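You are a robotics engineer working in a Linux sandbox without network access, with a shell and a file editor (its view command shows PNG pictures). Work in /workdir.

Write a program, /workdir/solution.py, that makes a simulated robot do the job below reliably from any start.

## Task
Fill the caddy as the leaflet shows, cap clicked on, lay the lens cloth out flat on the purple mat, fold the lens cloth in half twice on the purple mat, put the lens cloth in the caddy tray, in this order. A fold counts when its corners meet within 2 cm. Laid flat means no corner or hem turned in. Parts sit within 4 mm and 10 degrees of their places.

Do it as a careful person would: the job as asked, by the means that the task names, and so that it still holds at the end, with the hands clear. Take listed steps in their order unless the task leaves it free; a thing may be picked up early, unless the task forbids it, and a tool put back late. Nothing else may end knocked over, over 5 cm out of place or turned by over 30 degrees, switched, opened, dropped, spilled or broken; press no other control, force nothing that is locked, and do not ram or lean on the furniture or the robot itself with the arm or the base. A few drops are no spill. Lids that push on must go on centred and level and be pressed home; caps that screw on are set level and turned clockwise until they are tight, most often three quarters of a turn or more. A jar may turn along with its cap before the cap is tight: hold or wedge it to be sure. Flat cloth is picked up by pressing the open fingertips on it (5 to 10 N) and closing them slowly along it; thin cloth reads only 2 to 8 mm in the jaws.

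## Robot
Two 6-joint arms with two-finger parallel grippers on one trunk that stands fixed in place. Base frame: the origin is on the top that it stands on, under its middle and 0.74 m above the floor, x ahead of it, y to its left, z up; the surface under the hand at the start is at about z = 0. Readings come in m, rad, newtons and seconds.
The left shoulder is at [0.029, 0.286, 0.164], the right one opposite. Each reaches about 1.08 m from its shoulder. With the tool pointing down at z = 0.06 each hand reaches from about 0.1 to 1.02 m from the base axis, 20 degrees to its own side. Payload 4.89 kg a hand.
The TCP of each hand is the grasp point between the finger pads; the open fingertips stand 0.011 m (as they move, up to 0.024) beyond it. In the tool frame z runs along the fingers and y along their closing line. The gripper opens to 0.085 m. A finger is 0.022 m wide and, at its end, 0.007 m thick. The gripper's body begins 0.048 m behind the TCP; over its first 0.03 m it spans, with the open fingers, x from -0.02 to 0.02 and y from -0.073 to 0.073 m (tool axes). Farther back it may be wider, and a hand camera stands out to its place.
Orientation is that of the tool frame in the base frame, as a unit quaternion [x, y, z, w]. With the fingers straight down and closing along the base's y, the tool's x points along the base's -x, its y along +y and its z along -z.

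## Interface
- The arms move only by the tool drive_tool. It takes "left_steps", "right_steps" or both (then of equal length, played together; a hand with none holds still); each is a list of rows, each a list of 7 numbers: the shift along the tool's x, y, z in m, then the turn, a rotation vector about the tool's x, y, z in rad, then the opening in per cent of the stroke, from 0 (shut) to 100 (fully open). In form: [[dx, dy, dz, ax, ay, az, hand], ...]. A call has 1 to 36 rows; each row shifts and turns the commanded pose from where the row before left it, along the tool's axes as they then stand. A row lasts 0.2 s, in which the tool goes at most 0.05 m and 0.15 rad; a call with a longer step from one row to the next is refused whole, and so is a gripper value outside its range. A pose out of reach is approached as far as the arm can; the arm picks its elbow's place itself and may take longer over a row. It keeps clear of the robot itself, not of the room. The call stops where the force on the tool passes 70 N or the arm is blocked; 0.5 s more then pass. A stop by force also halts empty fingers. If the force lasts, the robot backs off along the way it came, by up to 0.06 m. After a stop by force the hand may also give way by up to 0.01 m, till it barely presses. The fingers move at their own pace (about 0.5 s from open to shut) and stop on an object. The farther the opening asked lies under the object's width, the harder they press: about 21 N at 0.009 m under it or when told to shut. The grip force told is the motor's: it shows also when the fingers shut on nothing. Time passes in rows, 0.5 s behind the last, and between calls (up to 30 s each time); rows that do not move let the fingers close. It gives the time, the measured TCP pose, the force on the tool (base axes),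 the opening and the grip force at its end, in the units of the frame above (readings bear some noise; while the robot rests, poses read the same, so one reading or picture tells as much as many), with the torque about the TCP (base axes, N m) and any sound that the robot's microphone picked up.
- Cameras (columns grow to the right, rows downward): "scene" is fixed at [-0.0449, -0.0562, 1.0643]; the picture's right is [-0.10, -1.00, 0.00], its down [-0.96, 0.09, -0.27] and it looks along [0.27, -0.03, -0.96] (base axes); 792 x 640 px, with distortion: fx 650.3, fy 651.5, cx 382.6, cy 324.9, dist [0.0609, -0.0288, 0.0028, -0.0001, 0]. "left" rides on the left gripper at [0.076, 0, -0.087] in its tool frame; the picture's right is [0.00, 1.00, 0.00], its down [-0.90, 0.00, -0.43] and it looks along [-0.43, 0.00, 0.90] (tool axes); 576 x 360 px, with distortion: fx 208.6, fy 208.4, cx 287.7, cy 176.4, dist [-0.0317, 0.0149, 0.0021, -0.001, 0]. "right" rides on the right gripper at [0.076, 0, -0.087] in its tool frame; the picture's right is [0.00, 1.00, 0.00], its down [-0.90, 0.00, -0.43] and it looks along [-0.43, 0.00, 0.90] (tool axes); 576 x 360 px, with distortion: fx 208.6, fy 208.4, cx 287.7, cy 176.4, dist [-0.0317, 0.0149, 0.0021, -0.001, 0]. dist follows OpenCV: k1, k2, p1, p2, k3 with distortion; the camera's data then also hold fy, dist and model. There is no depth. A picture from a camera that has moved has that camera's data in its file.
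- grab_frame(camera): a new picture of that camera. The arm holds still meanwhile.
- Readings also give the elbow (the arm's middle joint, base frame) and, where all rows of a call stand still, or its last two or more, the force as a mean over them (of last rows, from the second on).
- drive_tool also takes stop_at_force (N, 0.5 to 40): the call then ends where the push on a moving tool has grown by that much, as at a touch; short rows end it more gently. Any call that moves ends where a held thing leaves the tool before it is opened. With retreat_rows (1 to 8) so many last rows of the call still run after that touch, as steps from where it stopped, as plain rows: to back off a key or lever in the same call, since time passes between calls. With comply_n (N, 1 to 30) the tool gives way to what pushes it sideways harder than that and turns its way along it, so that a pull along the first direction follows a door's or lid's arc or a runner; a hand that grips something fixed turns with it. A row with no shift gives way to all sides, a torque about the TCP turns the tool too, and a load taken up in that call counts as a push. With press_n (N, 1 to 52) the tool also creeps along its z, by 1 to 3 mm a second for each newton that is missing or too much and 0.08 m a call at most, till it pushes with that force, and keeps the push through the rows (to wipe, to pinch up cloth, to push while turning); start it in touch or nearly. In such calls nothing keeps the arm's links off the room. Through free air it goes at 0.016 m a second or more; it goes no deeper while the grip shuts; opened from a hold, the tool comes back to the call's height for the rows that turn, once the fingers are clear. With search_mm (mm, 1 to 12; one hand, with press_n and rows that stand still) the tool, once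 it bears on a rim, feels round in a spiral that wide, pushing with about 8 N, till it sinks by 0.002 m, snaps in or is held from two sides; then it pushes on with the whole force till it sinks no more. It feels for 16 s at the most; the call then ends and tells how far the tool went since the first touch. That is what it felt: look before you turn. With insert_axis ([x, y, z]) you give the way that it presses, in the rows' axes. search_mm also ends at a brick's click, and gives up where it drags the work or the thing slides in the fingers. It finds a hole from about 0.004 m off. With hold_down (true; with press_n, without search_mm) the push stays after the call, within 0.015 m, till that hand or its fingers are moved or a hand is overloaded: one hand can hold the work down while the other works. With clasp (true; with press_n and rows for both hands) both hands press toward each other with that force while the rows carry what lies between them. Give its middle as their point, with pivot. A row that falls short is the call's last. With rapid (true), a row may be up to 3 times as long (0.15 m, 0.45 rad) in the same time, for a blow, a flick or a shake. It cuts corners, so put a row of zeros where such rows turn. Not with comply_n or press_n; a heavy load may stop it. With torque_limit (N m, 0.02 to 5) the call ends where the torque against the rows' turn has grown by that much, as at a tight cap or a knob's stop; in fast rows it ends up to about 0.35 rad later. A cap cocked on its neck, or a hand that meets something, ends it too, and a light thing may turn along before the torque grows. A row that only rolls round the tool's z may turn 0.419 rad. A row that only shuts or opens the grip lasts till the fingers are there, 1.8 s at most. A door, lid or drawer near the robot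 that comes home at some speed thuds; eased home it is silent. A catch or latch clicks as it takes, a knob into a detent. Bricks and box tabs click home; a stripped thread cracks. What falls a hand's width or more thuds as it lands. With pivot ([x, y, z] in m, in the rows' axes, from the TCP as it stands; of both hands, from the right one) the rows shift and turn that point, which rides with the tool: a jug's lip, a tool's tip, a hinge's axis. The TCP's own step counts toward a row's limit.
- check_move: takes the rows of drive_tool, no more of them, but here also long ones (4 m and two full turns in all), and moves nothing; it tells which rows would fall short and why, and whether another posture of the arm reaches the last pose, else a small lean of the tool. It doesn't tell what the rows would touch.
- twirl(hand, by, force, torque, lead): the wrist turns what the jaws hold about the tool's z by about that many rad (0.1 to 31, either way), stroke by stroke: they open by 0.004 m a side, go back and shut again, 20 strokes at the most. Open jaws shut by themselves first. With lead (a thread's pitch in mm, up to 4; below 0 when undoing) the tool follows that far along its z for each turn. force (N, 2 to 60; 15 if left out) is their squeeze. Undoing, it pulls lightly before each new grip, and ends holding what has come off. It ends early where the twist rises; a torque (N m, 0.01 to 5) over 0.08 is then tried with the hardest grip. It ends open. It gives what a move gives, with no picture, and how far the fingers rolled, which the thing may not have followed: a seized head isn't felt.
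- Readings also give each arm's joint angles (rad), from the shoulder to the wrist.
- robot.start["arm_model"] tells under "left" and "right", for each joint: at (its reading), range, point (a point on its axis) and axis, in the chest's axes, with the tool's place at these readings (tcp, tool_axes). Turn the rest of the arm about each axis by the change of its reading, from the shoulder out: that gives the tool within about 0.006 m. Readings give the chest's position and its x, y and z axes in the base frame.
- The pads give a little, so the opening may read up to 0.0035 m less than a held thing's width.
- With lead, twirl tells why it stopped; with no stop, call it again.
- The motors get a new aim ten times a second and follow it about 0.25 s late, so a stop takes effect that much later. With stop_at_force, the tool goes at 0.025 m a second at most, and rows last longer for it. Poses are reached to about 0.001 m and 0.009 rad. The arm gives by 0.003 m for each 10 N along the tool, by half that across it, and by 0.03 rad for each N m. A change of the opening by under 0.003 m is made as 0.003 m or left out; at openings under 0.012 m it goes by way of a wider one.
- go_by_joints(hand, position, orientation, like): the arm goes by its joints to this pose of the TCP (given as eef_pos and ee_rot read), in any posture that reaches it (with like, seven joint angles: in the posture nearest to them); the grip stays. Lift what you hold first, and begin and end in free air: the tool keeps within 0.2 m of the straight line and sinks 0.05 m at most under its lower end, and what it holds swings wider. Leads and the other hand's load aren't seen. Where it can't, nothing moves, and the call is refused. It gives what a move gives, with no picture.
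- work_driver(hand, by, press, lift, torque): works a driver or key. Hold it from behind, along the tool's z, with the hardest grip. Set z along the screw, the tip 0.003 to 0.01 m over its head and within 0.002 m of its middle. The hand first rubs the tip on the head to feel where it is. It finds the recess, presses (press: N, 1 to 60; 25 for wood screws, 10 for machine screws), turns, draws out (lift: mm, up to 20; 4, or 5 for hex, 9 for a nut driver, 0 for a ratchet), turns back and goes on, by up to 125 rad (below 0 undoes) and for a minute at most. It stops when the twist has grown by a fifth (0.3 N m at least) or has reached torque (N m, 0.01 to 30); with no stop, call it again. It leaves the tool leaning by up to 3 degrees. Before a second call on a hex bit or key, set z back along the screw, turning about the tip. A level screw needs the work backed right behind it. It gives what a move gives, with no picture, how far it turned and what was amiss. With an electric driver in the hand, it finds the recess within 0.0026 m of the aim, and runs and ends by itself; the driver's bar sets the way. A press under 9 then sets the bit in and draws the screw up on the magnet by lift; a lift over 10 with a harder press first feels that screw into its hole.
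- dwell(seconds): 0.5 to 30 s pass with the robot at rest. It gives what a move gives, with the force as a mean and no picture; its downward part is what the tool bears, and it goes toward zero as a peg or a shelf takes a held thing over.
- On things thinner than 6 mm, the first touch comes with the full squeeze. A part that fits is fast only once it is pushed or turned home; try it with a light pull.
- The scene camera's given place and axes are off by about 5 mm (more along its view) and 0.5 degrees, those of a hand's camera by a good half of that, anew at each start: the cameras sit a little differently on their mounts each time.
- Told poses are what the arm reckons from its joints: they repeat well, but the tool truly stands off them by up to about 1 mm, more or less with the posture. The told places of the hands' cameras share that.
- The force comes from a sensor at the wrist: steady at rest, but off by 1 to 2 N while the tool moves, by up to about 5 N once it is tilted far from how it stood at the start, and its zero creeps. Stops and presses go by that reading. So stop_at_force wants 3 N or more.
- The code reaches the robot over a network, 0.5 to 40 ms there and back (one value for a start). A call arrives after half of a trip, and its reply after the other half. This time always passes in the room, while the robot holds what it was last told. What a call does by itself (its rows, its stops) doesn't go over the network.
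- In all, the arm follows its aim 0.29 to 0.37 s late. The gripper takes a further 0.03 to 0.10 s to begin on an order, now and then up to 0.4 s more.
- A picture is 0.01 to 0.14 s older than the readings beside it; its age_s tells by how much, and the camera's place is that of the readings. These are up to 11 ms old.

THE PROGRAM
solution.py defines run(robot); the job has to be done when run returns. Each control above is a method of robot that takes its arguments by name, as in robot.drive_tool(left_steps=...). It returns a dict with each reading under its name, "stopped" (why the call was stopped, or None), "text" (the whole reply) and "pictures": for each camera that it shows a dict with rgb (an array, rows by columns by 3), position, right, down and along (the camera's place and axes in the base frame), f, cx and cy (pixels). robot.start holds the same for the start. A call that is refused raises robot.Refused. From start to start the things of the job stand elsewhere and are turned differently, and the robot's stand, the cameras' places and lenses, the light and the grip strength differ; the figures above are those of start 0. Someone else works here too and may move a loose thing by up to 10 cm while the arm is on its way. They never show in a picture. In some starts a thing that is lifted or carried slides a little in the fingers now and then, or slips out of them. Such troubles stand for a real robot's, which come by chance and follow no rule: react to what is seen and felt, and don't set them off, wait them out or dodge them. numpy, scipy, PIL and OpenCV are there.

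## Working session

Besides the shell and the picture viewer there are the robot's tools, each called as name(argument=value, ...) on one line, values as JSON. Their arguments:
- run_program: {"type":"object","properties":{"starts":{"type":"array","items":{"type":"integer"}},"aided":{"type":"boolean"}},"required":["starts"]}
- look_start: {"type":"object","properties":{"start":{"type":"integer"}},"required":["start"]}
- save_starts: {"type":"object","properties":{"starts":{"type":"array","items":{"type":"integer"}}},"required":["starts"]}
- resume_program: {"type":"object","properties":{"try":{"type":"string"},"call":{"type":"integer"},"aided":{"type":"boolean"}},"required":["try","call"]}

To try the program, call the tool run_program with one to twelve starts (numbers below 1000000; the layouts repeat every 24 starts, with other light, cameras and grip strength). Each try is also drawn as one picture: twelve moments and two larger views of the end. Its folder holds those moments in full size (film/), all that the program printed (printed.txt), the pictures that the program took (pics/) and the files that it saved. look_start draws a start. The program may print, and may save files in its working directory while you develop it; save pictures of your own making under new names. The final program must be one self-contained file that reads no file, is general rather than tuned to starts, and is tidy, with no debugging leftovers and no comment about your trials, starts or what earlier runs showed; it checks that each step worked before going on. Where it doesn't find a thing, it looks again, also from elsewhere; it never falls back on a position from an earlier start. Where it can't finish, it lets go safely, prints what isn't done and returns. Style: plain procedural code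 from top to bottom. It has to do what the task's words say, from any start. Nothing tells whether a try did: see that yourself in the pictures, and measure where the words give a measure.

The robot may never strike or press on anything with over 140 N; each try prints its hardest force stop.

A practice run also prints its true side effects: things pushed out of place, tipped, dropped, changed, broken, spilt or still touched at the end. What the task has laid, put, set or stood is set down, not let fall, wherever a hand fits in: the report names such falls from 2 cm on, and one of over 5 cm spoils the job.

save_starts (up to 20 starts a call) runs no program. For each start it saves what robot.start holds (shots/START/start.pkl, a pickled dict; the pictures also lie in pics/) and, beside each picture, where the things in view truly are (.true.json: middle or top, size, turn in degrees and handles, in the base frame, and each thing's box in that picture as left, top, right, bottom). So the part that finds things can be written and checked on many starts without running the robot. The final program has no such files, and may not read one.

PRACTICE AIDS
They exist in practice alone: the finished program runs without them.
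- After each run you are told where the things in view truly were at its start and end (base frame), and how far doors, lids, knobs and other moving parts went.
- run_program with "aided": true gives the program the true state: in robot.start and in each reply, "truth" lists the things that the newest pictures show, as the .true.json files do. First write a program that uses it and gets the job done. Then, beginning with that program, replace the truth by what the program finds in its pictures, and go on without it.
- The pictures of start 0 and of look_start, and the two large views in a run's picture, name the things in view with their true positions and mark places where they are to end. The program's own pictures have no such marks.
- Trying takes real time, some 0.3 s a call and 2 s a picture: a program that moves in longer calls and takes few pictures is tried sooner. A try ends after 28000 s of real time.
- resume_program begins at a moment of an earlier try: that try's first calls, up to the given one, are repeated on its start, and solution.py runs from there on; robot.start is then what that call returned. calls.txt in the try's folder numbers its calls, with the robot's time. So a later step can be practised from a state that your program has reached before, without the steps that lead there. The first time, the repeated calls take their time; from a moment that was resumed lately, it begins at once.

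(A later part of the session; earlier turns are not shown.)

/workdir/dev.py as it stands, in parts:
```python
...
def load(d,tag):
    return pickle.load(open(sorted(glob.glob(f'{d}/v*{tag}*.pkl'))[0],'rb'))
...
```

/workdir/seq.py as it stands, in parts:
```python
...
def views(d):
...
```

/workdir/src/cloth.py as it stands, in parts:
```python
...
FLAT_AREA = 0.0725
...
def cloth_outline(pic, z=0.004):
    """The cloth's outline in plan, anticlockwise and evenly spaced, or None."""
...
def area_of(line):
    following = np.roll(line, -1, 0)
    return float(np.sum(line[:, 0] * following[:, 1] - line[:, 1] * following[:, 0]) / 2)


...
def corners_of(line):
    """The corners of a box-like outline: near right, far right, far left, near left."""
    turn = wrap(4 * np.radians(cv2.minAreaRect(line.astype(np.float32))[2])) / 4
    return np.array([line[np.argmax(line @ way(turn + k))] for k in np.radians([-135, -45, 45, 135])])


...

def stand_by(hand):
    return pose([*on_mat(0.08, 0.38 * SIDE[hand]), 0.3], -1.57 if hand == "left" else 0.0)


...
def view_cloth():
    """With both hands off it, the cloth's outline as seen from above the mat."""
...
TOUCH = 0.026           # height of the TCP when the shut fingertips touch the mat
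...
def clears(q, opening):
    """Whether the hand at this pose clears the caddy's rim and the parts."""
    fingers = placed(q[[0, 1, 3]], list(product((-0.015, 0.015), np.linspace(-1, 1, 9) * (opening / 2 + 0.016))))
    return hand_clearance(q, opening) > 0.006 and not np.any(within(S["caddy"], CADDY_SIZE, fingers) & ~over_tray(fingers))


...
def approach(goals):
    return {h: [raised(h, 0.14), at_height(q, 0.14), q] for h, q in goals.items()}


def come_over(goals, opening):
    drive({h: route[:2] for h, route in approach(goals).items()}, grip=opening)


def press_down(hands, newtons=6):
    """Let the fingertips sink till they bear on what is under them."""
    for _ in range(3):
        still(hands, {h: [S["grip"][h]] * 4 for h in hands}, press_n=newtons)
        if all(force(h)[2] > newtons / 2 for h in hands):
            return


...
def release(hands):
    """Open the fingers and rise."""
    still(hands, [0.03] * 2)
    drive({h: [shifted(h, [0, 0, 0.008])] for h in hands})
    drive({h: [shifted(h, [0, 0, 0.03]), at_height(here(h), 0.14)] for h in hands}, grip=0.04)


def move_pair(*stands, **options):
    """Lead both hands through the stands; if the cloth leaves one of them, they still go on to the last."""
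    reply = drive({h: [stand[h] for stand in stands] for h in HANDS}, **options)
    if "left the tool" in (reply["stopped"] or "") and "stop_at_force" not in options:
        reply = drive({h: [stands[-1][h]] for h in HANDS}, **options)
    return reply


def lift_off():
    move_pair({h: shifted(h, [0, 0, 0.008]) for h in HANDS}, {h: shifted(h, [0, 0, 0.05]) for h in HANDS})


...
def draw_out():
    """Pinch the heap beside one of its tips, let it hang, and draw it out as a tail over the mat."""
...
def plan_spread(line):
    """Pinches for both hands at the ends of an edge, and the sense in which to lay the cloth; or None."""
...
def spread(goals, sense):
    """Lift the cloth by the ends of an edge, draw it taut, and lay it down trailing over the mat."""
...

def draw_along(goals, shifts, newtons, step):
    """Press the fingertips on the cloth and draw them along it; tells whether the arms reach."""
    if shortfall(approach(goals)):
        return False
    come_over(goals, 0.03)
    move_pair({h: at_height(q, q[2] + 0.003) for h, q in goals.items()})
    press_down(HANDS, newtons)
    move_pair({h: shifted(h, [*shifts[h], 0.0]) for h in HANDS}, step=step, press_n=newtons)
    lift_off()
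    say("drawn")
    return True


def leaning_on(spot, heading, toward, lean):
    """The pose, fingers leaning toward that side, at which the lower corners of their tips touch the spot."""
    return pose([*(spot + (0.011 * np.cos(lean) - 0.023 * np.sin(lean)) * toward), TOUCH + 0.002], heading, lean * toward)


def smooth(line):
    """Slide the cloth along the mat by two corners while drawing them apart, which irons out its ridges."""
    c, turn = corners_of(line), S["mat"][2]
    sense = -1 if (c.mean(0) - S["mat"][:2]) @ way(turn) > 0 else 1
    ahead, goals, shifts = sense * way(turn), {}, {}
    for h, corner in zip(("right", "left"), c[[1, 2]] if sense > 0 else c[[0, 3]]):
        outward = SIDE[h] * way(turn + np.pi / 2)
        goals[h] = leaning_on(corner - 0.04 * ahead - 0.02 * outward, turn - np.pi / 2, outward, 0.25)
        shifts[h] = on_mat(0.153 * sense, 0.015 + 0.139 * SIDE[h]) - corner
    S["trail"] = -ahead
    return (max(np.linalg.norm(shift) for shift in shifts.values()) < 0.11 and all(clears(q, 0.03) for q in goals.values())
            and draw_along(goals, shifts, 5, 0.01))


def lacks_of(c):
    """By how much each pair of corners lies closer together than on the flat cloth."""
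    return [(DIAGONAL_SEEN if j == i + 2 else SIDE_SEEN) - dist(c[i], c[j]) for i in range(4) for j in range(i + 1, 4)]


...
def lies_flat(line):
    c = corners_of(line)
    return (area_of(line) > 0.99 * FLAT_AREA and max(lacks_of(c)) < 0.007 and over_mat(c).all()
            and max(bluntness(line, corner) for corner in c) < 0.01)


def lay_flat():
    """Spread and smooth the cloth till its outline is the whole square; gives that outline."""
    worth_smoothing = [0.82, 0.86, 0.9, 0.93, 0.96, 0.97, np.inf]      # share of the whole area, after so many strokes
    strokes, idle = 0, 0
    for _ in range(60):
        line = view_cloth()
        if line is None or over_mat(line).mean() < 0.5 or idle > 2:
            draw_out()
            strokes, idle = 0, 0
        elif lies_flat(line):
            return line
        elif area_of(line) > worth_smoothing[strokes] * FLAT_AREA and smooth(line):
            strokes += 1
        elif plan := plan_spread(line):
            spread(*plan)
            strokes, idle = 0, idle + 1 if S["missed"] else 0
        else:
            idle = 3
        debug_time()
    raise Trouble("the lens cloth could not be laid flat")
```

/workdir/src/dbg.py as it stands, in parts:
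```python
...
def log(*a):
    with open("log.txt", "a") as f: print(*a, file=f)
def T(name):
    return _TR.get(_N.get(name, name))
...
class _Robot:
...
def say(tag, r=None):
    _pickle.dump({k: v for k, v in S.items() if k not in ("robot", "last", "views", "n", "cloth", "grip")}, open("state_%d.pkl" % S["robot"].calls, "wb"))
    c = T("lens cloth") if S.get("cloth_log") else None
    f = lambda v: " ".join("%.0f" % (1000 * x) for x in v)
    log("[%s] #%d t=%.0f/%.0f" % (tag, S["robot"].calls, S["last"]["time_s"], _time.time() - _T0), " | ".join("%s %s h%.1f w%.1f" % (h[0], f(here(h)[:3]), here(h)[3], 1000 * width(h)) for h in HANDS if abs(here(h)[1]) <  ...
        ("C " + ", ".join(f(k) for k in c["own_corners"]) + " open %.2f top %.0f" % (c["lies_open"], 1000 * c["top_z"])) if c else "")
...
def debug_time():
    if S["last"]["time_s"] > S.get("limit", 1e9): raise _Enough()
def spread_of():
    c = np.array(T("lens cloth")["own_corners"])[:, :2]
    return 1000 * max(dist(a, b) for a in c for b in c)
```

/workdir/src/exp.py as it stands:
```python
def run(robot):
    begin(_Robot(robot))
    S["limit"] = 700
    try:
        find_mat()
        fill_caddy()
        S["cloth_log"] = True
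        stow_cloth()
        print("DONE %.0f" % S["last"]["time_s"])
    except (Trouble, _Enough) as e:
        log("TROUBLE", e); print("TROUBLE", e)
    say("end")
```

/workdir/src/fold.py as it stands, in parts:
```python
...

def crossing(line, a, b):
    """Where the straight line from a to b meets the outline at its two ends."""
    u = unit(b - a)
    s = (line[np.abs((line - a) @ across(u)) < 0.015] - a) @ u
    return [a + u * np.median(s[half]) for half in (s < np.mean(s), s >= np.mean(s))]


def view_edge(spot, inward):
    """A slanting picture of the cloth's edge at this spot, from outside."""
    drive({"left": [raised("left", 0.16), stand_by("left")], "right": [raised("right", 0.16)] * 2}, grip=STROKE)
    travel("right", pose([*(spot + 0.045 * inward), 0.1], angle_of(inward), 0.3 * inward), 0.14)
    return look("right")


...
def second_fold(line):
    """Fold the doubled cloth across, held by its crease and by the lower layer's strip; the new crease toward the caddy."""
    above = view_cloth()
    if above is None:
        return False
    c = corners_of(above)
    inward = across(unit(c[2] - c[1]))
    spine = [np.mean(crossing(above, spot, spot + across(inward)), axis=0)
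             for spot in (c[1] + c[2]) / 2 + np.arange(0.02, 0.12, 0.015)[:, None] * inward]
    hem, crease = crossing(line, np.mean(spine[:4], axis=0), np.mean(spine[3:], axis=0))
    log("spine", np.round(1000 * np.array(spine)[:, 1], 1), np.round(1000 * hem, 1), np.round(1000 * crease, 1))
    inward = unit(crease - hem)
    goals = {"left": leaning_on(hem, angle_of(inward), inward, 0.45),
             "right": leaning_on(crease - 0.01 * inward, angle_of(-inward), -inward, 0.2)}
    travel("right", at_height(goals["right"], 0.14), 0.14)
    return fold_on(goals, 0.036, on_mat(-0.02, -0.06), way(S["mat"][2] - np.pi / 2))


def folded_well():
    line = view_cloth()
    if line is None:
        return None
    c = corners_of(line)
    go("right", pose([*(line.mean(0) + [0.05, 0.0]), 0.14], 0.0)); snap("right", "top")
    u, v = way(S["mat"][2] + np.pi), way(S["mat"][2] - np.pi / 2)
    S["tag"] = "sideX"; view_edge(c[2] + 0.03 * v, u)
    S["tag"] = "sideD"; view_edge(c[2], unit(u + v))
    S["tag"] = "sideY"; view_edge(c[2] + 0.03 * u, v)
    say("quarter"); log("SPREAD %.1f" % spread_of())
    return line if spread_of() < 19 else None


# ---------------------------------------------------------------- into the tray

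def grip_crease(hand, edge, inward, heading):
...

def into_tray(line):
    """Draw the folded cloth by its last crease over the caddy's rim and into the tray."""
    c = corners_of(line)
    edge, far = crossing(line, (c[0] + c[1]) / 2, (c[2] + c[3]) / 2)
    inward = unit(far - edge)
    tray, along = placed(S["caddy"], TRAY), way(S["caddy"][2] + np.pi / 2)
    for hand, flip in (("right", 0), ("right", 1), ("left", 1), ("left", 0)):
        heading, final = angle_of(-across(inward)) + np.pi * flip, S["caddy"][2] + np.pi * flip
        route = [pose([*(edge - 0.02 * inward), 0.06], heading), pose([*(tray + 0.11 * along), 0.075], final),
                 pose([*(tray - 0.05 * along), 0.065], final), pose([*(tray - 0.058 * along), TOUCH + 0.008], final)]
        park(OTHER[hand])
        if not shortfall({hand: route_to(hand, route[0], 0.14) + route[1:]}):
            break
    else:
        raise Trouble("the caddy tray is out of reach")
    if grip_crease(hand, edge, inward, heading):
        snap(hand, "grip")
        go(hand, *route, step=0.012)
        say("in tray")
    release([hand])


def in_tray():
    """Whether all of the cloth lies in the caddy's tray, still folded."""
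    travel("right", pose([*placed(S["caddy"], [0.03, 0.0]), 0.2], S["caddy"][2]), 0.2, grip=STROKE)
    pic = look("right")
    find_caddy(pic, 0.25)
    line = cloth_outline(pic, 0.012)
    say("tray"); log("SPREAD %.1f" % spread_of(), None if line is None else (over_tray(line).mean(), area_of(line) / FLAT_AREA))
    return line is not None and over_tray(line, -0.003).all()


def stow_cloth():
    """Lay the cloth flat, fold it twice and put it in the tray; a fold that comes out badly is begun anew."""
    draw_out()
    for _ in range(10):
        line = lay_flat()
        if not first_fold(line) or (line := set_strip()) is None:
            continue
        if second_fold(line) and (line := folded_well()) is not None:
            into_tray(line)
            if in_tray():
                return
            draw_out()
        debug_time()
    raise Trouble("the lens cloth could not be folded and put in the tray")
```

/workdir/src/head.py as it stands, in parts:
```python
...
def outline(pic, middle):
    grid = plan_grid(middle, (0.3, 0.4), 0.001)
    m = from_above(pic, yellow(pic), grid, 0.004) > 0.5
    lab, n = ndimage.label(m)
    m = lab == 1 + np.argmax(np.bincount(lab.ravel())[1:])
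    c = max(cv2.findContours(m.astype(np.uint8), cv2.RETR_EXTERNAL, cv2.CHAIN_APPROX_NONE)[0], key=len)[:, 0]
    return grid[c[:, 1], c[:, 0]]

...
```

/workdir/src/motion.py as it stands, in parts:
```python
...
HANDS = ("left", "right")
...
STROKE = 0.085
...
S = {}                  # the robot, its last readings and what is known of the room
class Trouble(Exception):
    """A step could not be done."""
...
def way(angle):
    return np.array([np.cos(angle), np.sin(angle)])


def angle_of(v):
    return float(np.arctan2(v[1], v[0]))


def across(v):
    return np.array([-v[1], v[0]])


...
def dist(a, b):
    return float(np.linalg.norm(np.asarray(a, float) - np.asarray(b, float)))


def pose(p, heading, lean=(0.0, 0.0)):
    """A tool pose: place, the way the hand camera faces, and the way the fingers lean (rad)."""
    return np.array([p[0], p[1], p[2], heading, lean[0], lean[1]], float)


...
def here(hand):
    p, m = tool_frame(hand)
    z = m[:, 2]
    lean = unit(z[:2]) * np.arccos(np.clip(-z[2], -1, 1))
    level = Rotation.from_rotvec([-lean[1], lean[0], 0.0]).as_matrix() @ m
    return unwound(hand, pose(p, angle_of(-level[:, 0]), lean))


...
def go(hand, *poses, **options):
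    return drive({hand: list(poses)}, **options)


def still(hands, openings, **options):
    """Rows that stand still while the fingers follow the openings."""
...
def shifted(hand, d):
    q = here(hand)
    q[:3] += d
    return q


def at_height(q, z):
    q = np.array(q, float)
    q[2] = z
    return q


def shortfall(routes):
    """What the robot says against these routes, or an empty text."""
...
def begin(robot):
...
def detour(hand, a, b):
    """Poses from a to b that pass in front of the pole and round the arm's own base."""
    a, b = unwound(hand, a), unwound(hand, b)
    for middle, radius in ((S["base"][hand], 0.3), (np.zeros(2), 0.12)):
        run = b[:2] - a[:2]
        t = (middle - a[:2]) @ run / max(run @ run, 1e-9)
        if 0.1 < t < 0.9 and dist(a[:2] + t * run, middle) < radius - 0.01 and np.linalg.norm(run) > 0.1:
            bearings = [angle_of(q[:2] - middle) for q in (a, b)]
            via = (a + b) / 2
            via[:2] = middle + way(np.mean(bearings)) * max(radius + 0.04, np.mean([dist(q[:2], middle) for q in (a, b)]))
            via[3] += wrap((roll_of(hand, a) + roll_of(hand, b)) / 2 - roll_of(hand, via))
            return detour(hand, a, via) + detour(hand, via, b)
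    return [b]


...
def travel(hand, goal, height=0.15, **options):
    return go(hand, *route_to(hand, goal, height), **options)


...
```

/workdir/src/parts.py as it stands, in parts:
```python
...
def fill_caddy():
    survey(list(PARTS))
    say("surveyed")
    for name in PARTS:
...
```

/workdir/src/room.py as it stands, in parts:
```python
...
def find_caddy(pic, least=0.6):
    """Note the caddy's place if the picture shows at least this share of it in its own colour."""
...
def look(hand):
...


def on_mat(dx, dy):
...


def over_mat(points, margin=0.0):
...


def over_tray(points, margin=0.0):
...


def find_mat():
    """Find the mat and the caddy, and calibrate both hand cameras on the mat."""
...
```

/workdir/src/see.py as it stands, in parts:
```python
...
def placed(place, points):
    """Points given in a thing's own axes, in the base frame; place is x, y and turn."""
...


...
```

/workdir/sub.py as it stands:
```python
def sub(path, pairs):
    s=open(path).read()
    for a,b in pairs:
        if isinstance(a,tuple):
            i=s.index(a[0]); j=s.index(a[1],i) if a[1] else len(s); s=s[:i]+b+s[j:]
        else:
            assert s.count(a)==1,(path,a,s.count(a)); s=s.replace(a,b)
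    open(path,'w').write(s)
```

View /workdir/view/a.png

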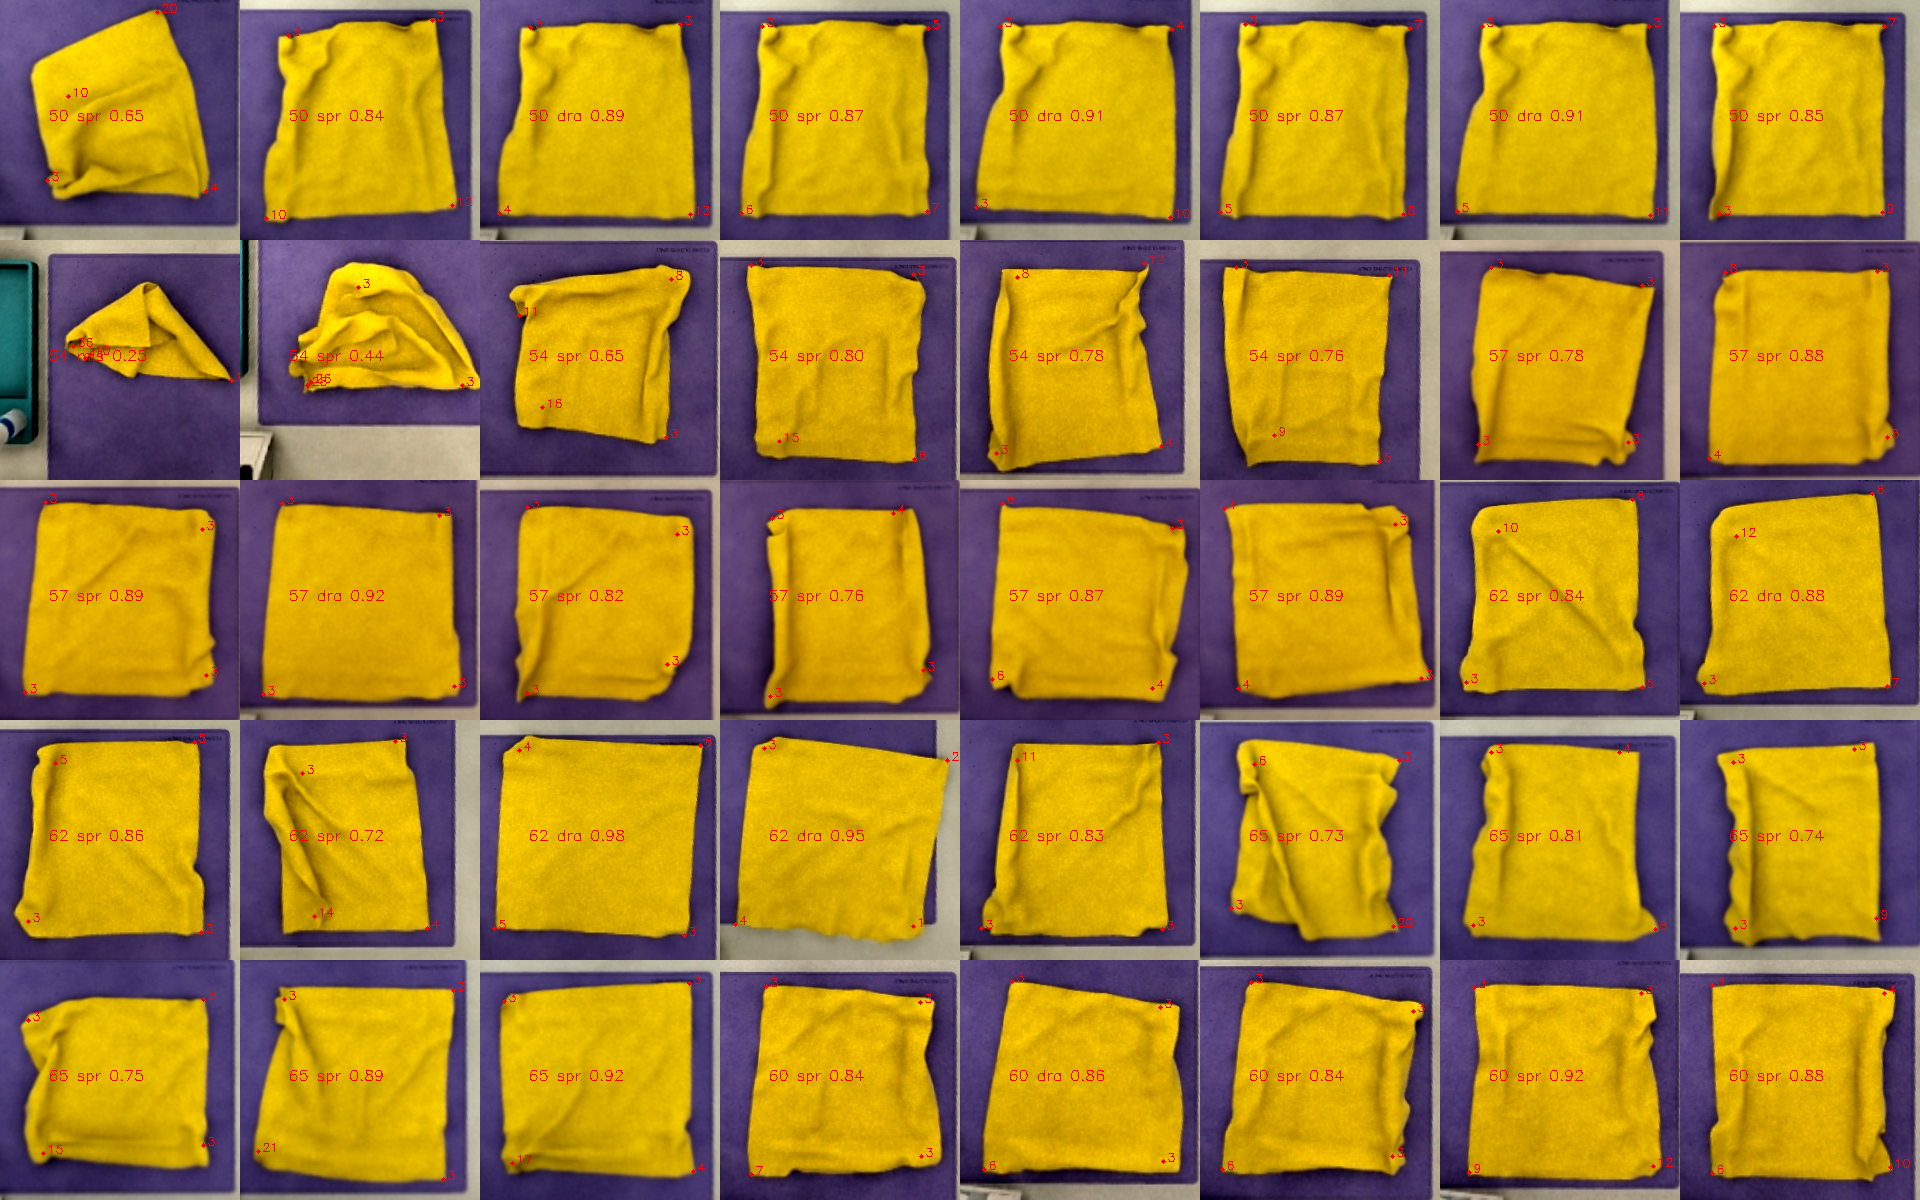

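```bash
cd /workdir && python3 - <<'E'
from sub import sub
s=open('src/fold.py').read()
i=s.index('def crossing'); j=s.index('def view_edge'); crossing=s[i:j]
sub('src/fold.py',[(crossing,'')])
sub('src/motion.py',[('max(radius + 0.04, np.mean([dist(q[:2], middle) for q in (a, b)]))','np.clip(np.mean([dist(q[:2], middle) for q in (a, b)]), radius + 0.04, 0.42)')])
sub('src/cloth.py',[('def stand_by',crossing+'def stand_by'),
(('def draw_along','def leaning_on'),'''def draw_along(goals, shifts, newtons, step):
    """Press the fingertips on the cloth and draw them along it; tells whether the arms reach."""
    if shortfall({h: route + [goals[h] + np.pad(shifts[h], (0, 4))] for h, route in approach(goals).items()}):
        return False
    come_over(goals, 0.03)
    move_pair({h: at_height(q, q[2] + 0.003) for h, q in goals.items()})
    press_down(HANDS, newtons)
    move_pair({h: shifted(h, [*shifts[h], 0.0]) for h in HANDS}, step=step, press_n=newtons)
    lift_off()
    say("drawn")
    return True


'''),
(('def smooth','def lacks_of'),'''def slides_for(line):
    """Ways to slide the cloth along the mat, best first: the direction, the two leading corners and their shifts."""
    c, slides = corners_of(line), []
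    for k, limit in enumerate((0.15, 0.157, 0.17, 0.157)):
        ahead = way(S["mat"][2] + (k - 1) * np.pi / 2)
        first, second, third, fourth = np.roll(c, -k, 0)
        aside = np.clip(((first + second) / 2 - on_mat(0.0, 0.01)) @ across(ahead), -0.018, 0.018)
        middle = S["mat"][:2] + limit * ahead + (aside + (on_mat(0.0, 0.01) - S["mat"][:2]) @ across(ahead)) * across(ahead)
        shifts = [middle - 0.139 * across(ahead) - first, middle + 0.139 * across(ahead) - second]
        spans = [dist(*crossing(line, first + t * (second - first), fourth + t * (third - fourth))) for t in (0.15, 0.5, 0.85)]
        room = np.mean(shifts, axis=0) @ ahead
        if room > 0.012 and max(np.linalg.norm(shifts, axis=1)) < 0.13:
            slides.append((np.mean(spans) + min(spans) - 0.3 * room, ahead, [first, second], shifts))
    return [slide[1:] for slide in sorted(slides, key=lambda slide: slide[0])]


def smooth(line):
    """Slide the cloth by two corners while drawing them apart, which unrolls its hems and irons out its ridges."""
    for ahead, corners, shifts in slides_for(line):
        heading = angle_of(across(ahead))
        heading += np.pi * (way(heading) @ [1.0, -1.0] < 0)
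        outward = [-across(ahead), across(ahead)]
        for lean, ends in product((0.25, 0.12, 0.0), ((0, 1), (1, 0))):
            goals = {h: leaning_on(corners[k] - 0.04 * ahead - 0.02 * outward[k], heading, outward[k], lean) for h, k in zip(HANDS, ends)}
            moves = {h: shifts[k] for h, k in zip(HANDS, ends)}
            if (goals["left"][1] > goals["right"][1] - 0.1 and all(clears(q + t * np.pad(moves[h], (0, 4)), 0.03) for h, q in goals.items() for t in (0, 1))
                    and draw_along(goals, moves, 5, 0.01)):
                log("smooth", np.round(ahead), lean, ends, np.round(1000 * np.array(shifts)).ravel())
                S["trail"] = -ahead
                return True
    return False


'''),
(('def lay_flat',None),'''def gains(shortages):
    """Whether smoothing is still worth while, by the share of the area that was missing after each stroke."""
    return shortages[-1] < 0.26 and len(shortages) < 12 and (len(shortages) < 4 or shortages[-1] < 0.75 * shortages[-4])


def lay_flat():
    """Spread and smooth the cloth till its outline is the whole square; gives that outline."""
    shortages, idle = [], 0
    for _ in range(80):
        line = view_cloth()
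        if line is None or over_mat(line).mean() < 0.4 or idle > 2:
            draw_out()
            shortages, idle = [], 0
            continue
        if lies_flat(line):
            return line
        debug_time()
        shortages.append(1.0 - area_of(line) / FLAT_AREA)
        if gains(shortages) and smooth(line):
            continue
        plan = plan_spread(line)
        if plan:
            spread(*plan)
        shortages, idle = [], 3 if not plan else idle + 1 if S["missed"] else 0
    raise Trouble("the lens cloth could not be laid flat")
''')])
sub('src/fold.py',[
('''    say("quarter"); log("SPREAD %.1f" % spread_of())
    return line if spread_of() < 19 else None
''','''    say("quarter"); log("SPREAD %.1f" % spread_of())
    if spread_of() < 30:
        tidy_exp()
        line = view_cloth()
    return line if spread_of() < 19 else None
'''),
('''    above = view_cloth()
''','''    above = view_cloth()
    debug_top()
'''),
('''        say("in tray")
    release([hand])
''','''        say("in tray")
    release([hand])
    return hand
'''),
(('def in_tray','def stow_cloth'),'''def in_tray(hand):
    """Whether all of the cloth lies in the caddy's tray, still folded."""
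    travel(hand, pose([*placed(S["caddy"], [0.03, 0.0]), 0.2], S["caddy"][2]), 0.2, grip=STROKE)
    pic = look(hand)
    find_caddy(pic, 0.25)
    line = cloth_outline(pic, 0.012)
    say("tray"); log("SPREAD %.1f" % spread_of(), None if line is None else (over_tray(line).mean(), area_of(line) / FLAT_AREA))
    return line is not None and over_tray(line, -0.003).all()


'''),
('''            into_tray(line)
            if in_tray():
''','''            if in_tray(into_tray(line)):
''')])
open('src/exp.py','w').write('''def debug_top():
    K = np.array(T("lens cloth")["own_corners"]); o = np.argsort(K[:, 1])
    S["idx"] = [*o[2:][np.argsort(K[o[2:], 0])], *o[:2][np.argsort(K[o[:2], 0])][::-1]]


def tidy_exp():
    K = lambda: np.array(T("lens cloth")["own_corners"])[S["idx"]]
    def pat(heading, inset):
        q = pose([*(K()[:, :2].mean(0) - inset), TOUCH + 0.004], heading)
        travel("right", at_height(q, q[2] + 0.025), 0.1, grip=0.018); go("right", q, step=0.01)
        press_down(["right"], 8); still(["right"], [0.018] * 4, press_n=8); z = here("right")[2]
        go("right", shifted("right", [0, 0, 0.008]), shifted("right", [0, 0, 0.05]), hold=2)
        say("patted"); log("PAT", heading, inset, round(1000 * z))
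    def pull():
        k = K(); shift = (k[1, :2] + k[2, :2]) / 2 - k[0, :2] + [0.002, 0.002]
        q = pose([*(k[0, :2] - [0.035, 0.02]), TOUCH + 0.006], -np.pi / 2)
        travel("right", at_height(q, q[2] + 0.025), 0.1, grip=0.03); go("right", q, step=0.01)
        press_down(["right"], 3)
        go("right", shifted("right", [*shift, 0.0]), step=0.004, press_n=3)
        go("right", shifted("right", [0, 0, 0.008]), shifted("right", [0, 0, 0.05]), hold=2)
        say("tidied"); log("PULL", np.round(1000 * shift))
    if int(1e6 * abs(S["mat"][2])) % 2:
        pat(-np.pi / 2, [0.012, 0.008]); pull()
    else:
        pull(); pat(-np.pi / 2, [0.012, 0.008])
    pat(-np.pi / 2, [0.025, 0.022])
    k = K()[:, :2].mean(0); u, v = way(S["mat"][2] + np.pi), way(S["mat"][2] - np.pi / 2)
    S["tag"] = "againX"; view_edge(k + 0.03 * v, u)
    S["tag"] = "againY"; view_edge(k + 0.03 * u, v)


def run(robot):
    begin(_Robot(robot))
    S["limit"] = 750
    try:
        find_mat()
        fill_caddy()
        S["cloth_log"] = True
        stow_cloth()
        print("DONE %.0f" % S["last"]["time_s"])
    except (Trouble, _Enough) as e:
        log("TROUBLE", e); print("TROUBLE", e)
    say("end")
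''')
E
./build.sh && python3 lint.py && cat > /tmp/u9.py <<'E'
exec(open('dev.py').read())
for f in ('parts','cloth'): exec(open(f'src/{f}.py').read())
exec(open('seq.py').read().split("if __name__")[0])
d='runs/037_start57'
S.update(pickle.load(open(sorted(glob.glob(d+'/state_*.pkl'))[-1],'rb')))
for act,k,n,p,t in views(d)[3:9]:
    line=cloth_outline(p); print(k,np.round(1000*(corners_of(line)-S['mat'][:2])).ravel())
    for a,c,s in slides_for(line): print('    ',np.round(a),np.round(1000*np.array(s)).ravel())
E
python3 /tmp/u9.py
```

```text
UNDEFINED _STATE in restore
UNDEFINED _CALL0 in restore
unused: ['restore', 'run']
156 [-140.  -65.  124.  -80.  127.  119. -112.  160.]
     [ 0. -1.] [ -7. -86.   8. -69.]
     [-0.  1.] [ 19.  52. -20.   9.]
     [-1. -0.] [-46.   6. -17. -47.]
     [1. 0.] [ 34. -39.  29.  40.]
178 [-114. -101.  138. -119.  132.  117. -121.  124.]
     [-0.  1.] [ 12.  54. -13.  46.]
     [ 0. -1.] [-13. -50.  13. -31.]
     [-1. -0.] [-37.  26. -42. -27.]
     [1. 0.] [ 20. -21.  25.  21.]
195 [-136.  -97.  120. -122.  108.  134. -128.  129.]
     [ 0. -1.] [-11. -54.  11. -28.]
     [-0.  1.] [ 21.  36. -21.  40.]
     [1. 0.] [ 37. -11.  48.  11.]
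     [-1. -0.] [-30.  26. -20. -26.]
203 [-114.  -96.  144. -118.  143.  147. -104.  136.]
     [ 0. -1.] [-10. -54.  11. -31.]
     [-0.  1.] [ 13.  23. -18.  33.]
     [-1. -0.] [-54.  23. -43. -23.]
     [1. 0.] [14. -6. 13.  6.]
224 [-135.  -82.  121.  -90.  112.  111. -122.  143.]
     [ 0. -1.] [-11. -68.  11. -59.]
     [-0.  1.] [ 22.  60. -22.  26.]
     [1. 0.] [ 37. -39.  44.  39.]
     [-1. -0.] [-36.  23. -22. -29.]
247 [-106.  -87.  150.  -92.  133.  119. -119.  109.]
     [ 0. -1.] [-14. -63.   8. -57.]
     [-0.  1.] [ 13.  52. -13.  60.]
     [-1. -0.] [-38.  41. -50. -41.]
     [1. 0.] [  8. -33.  23.  34.]
```

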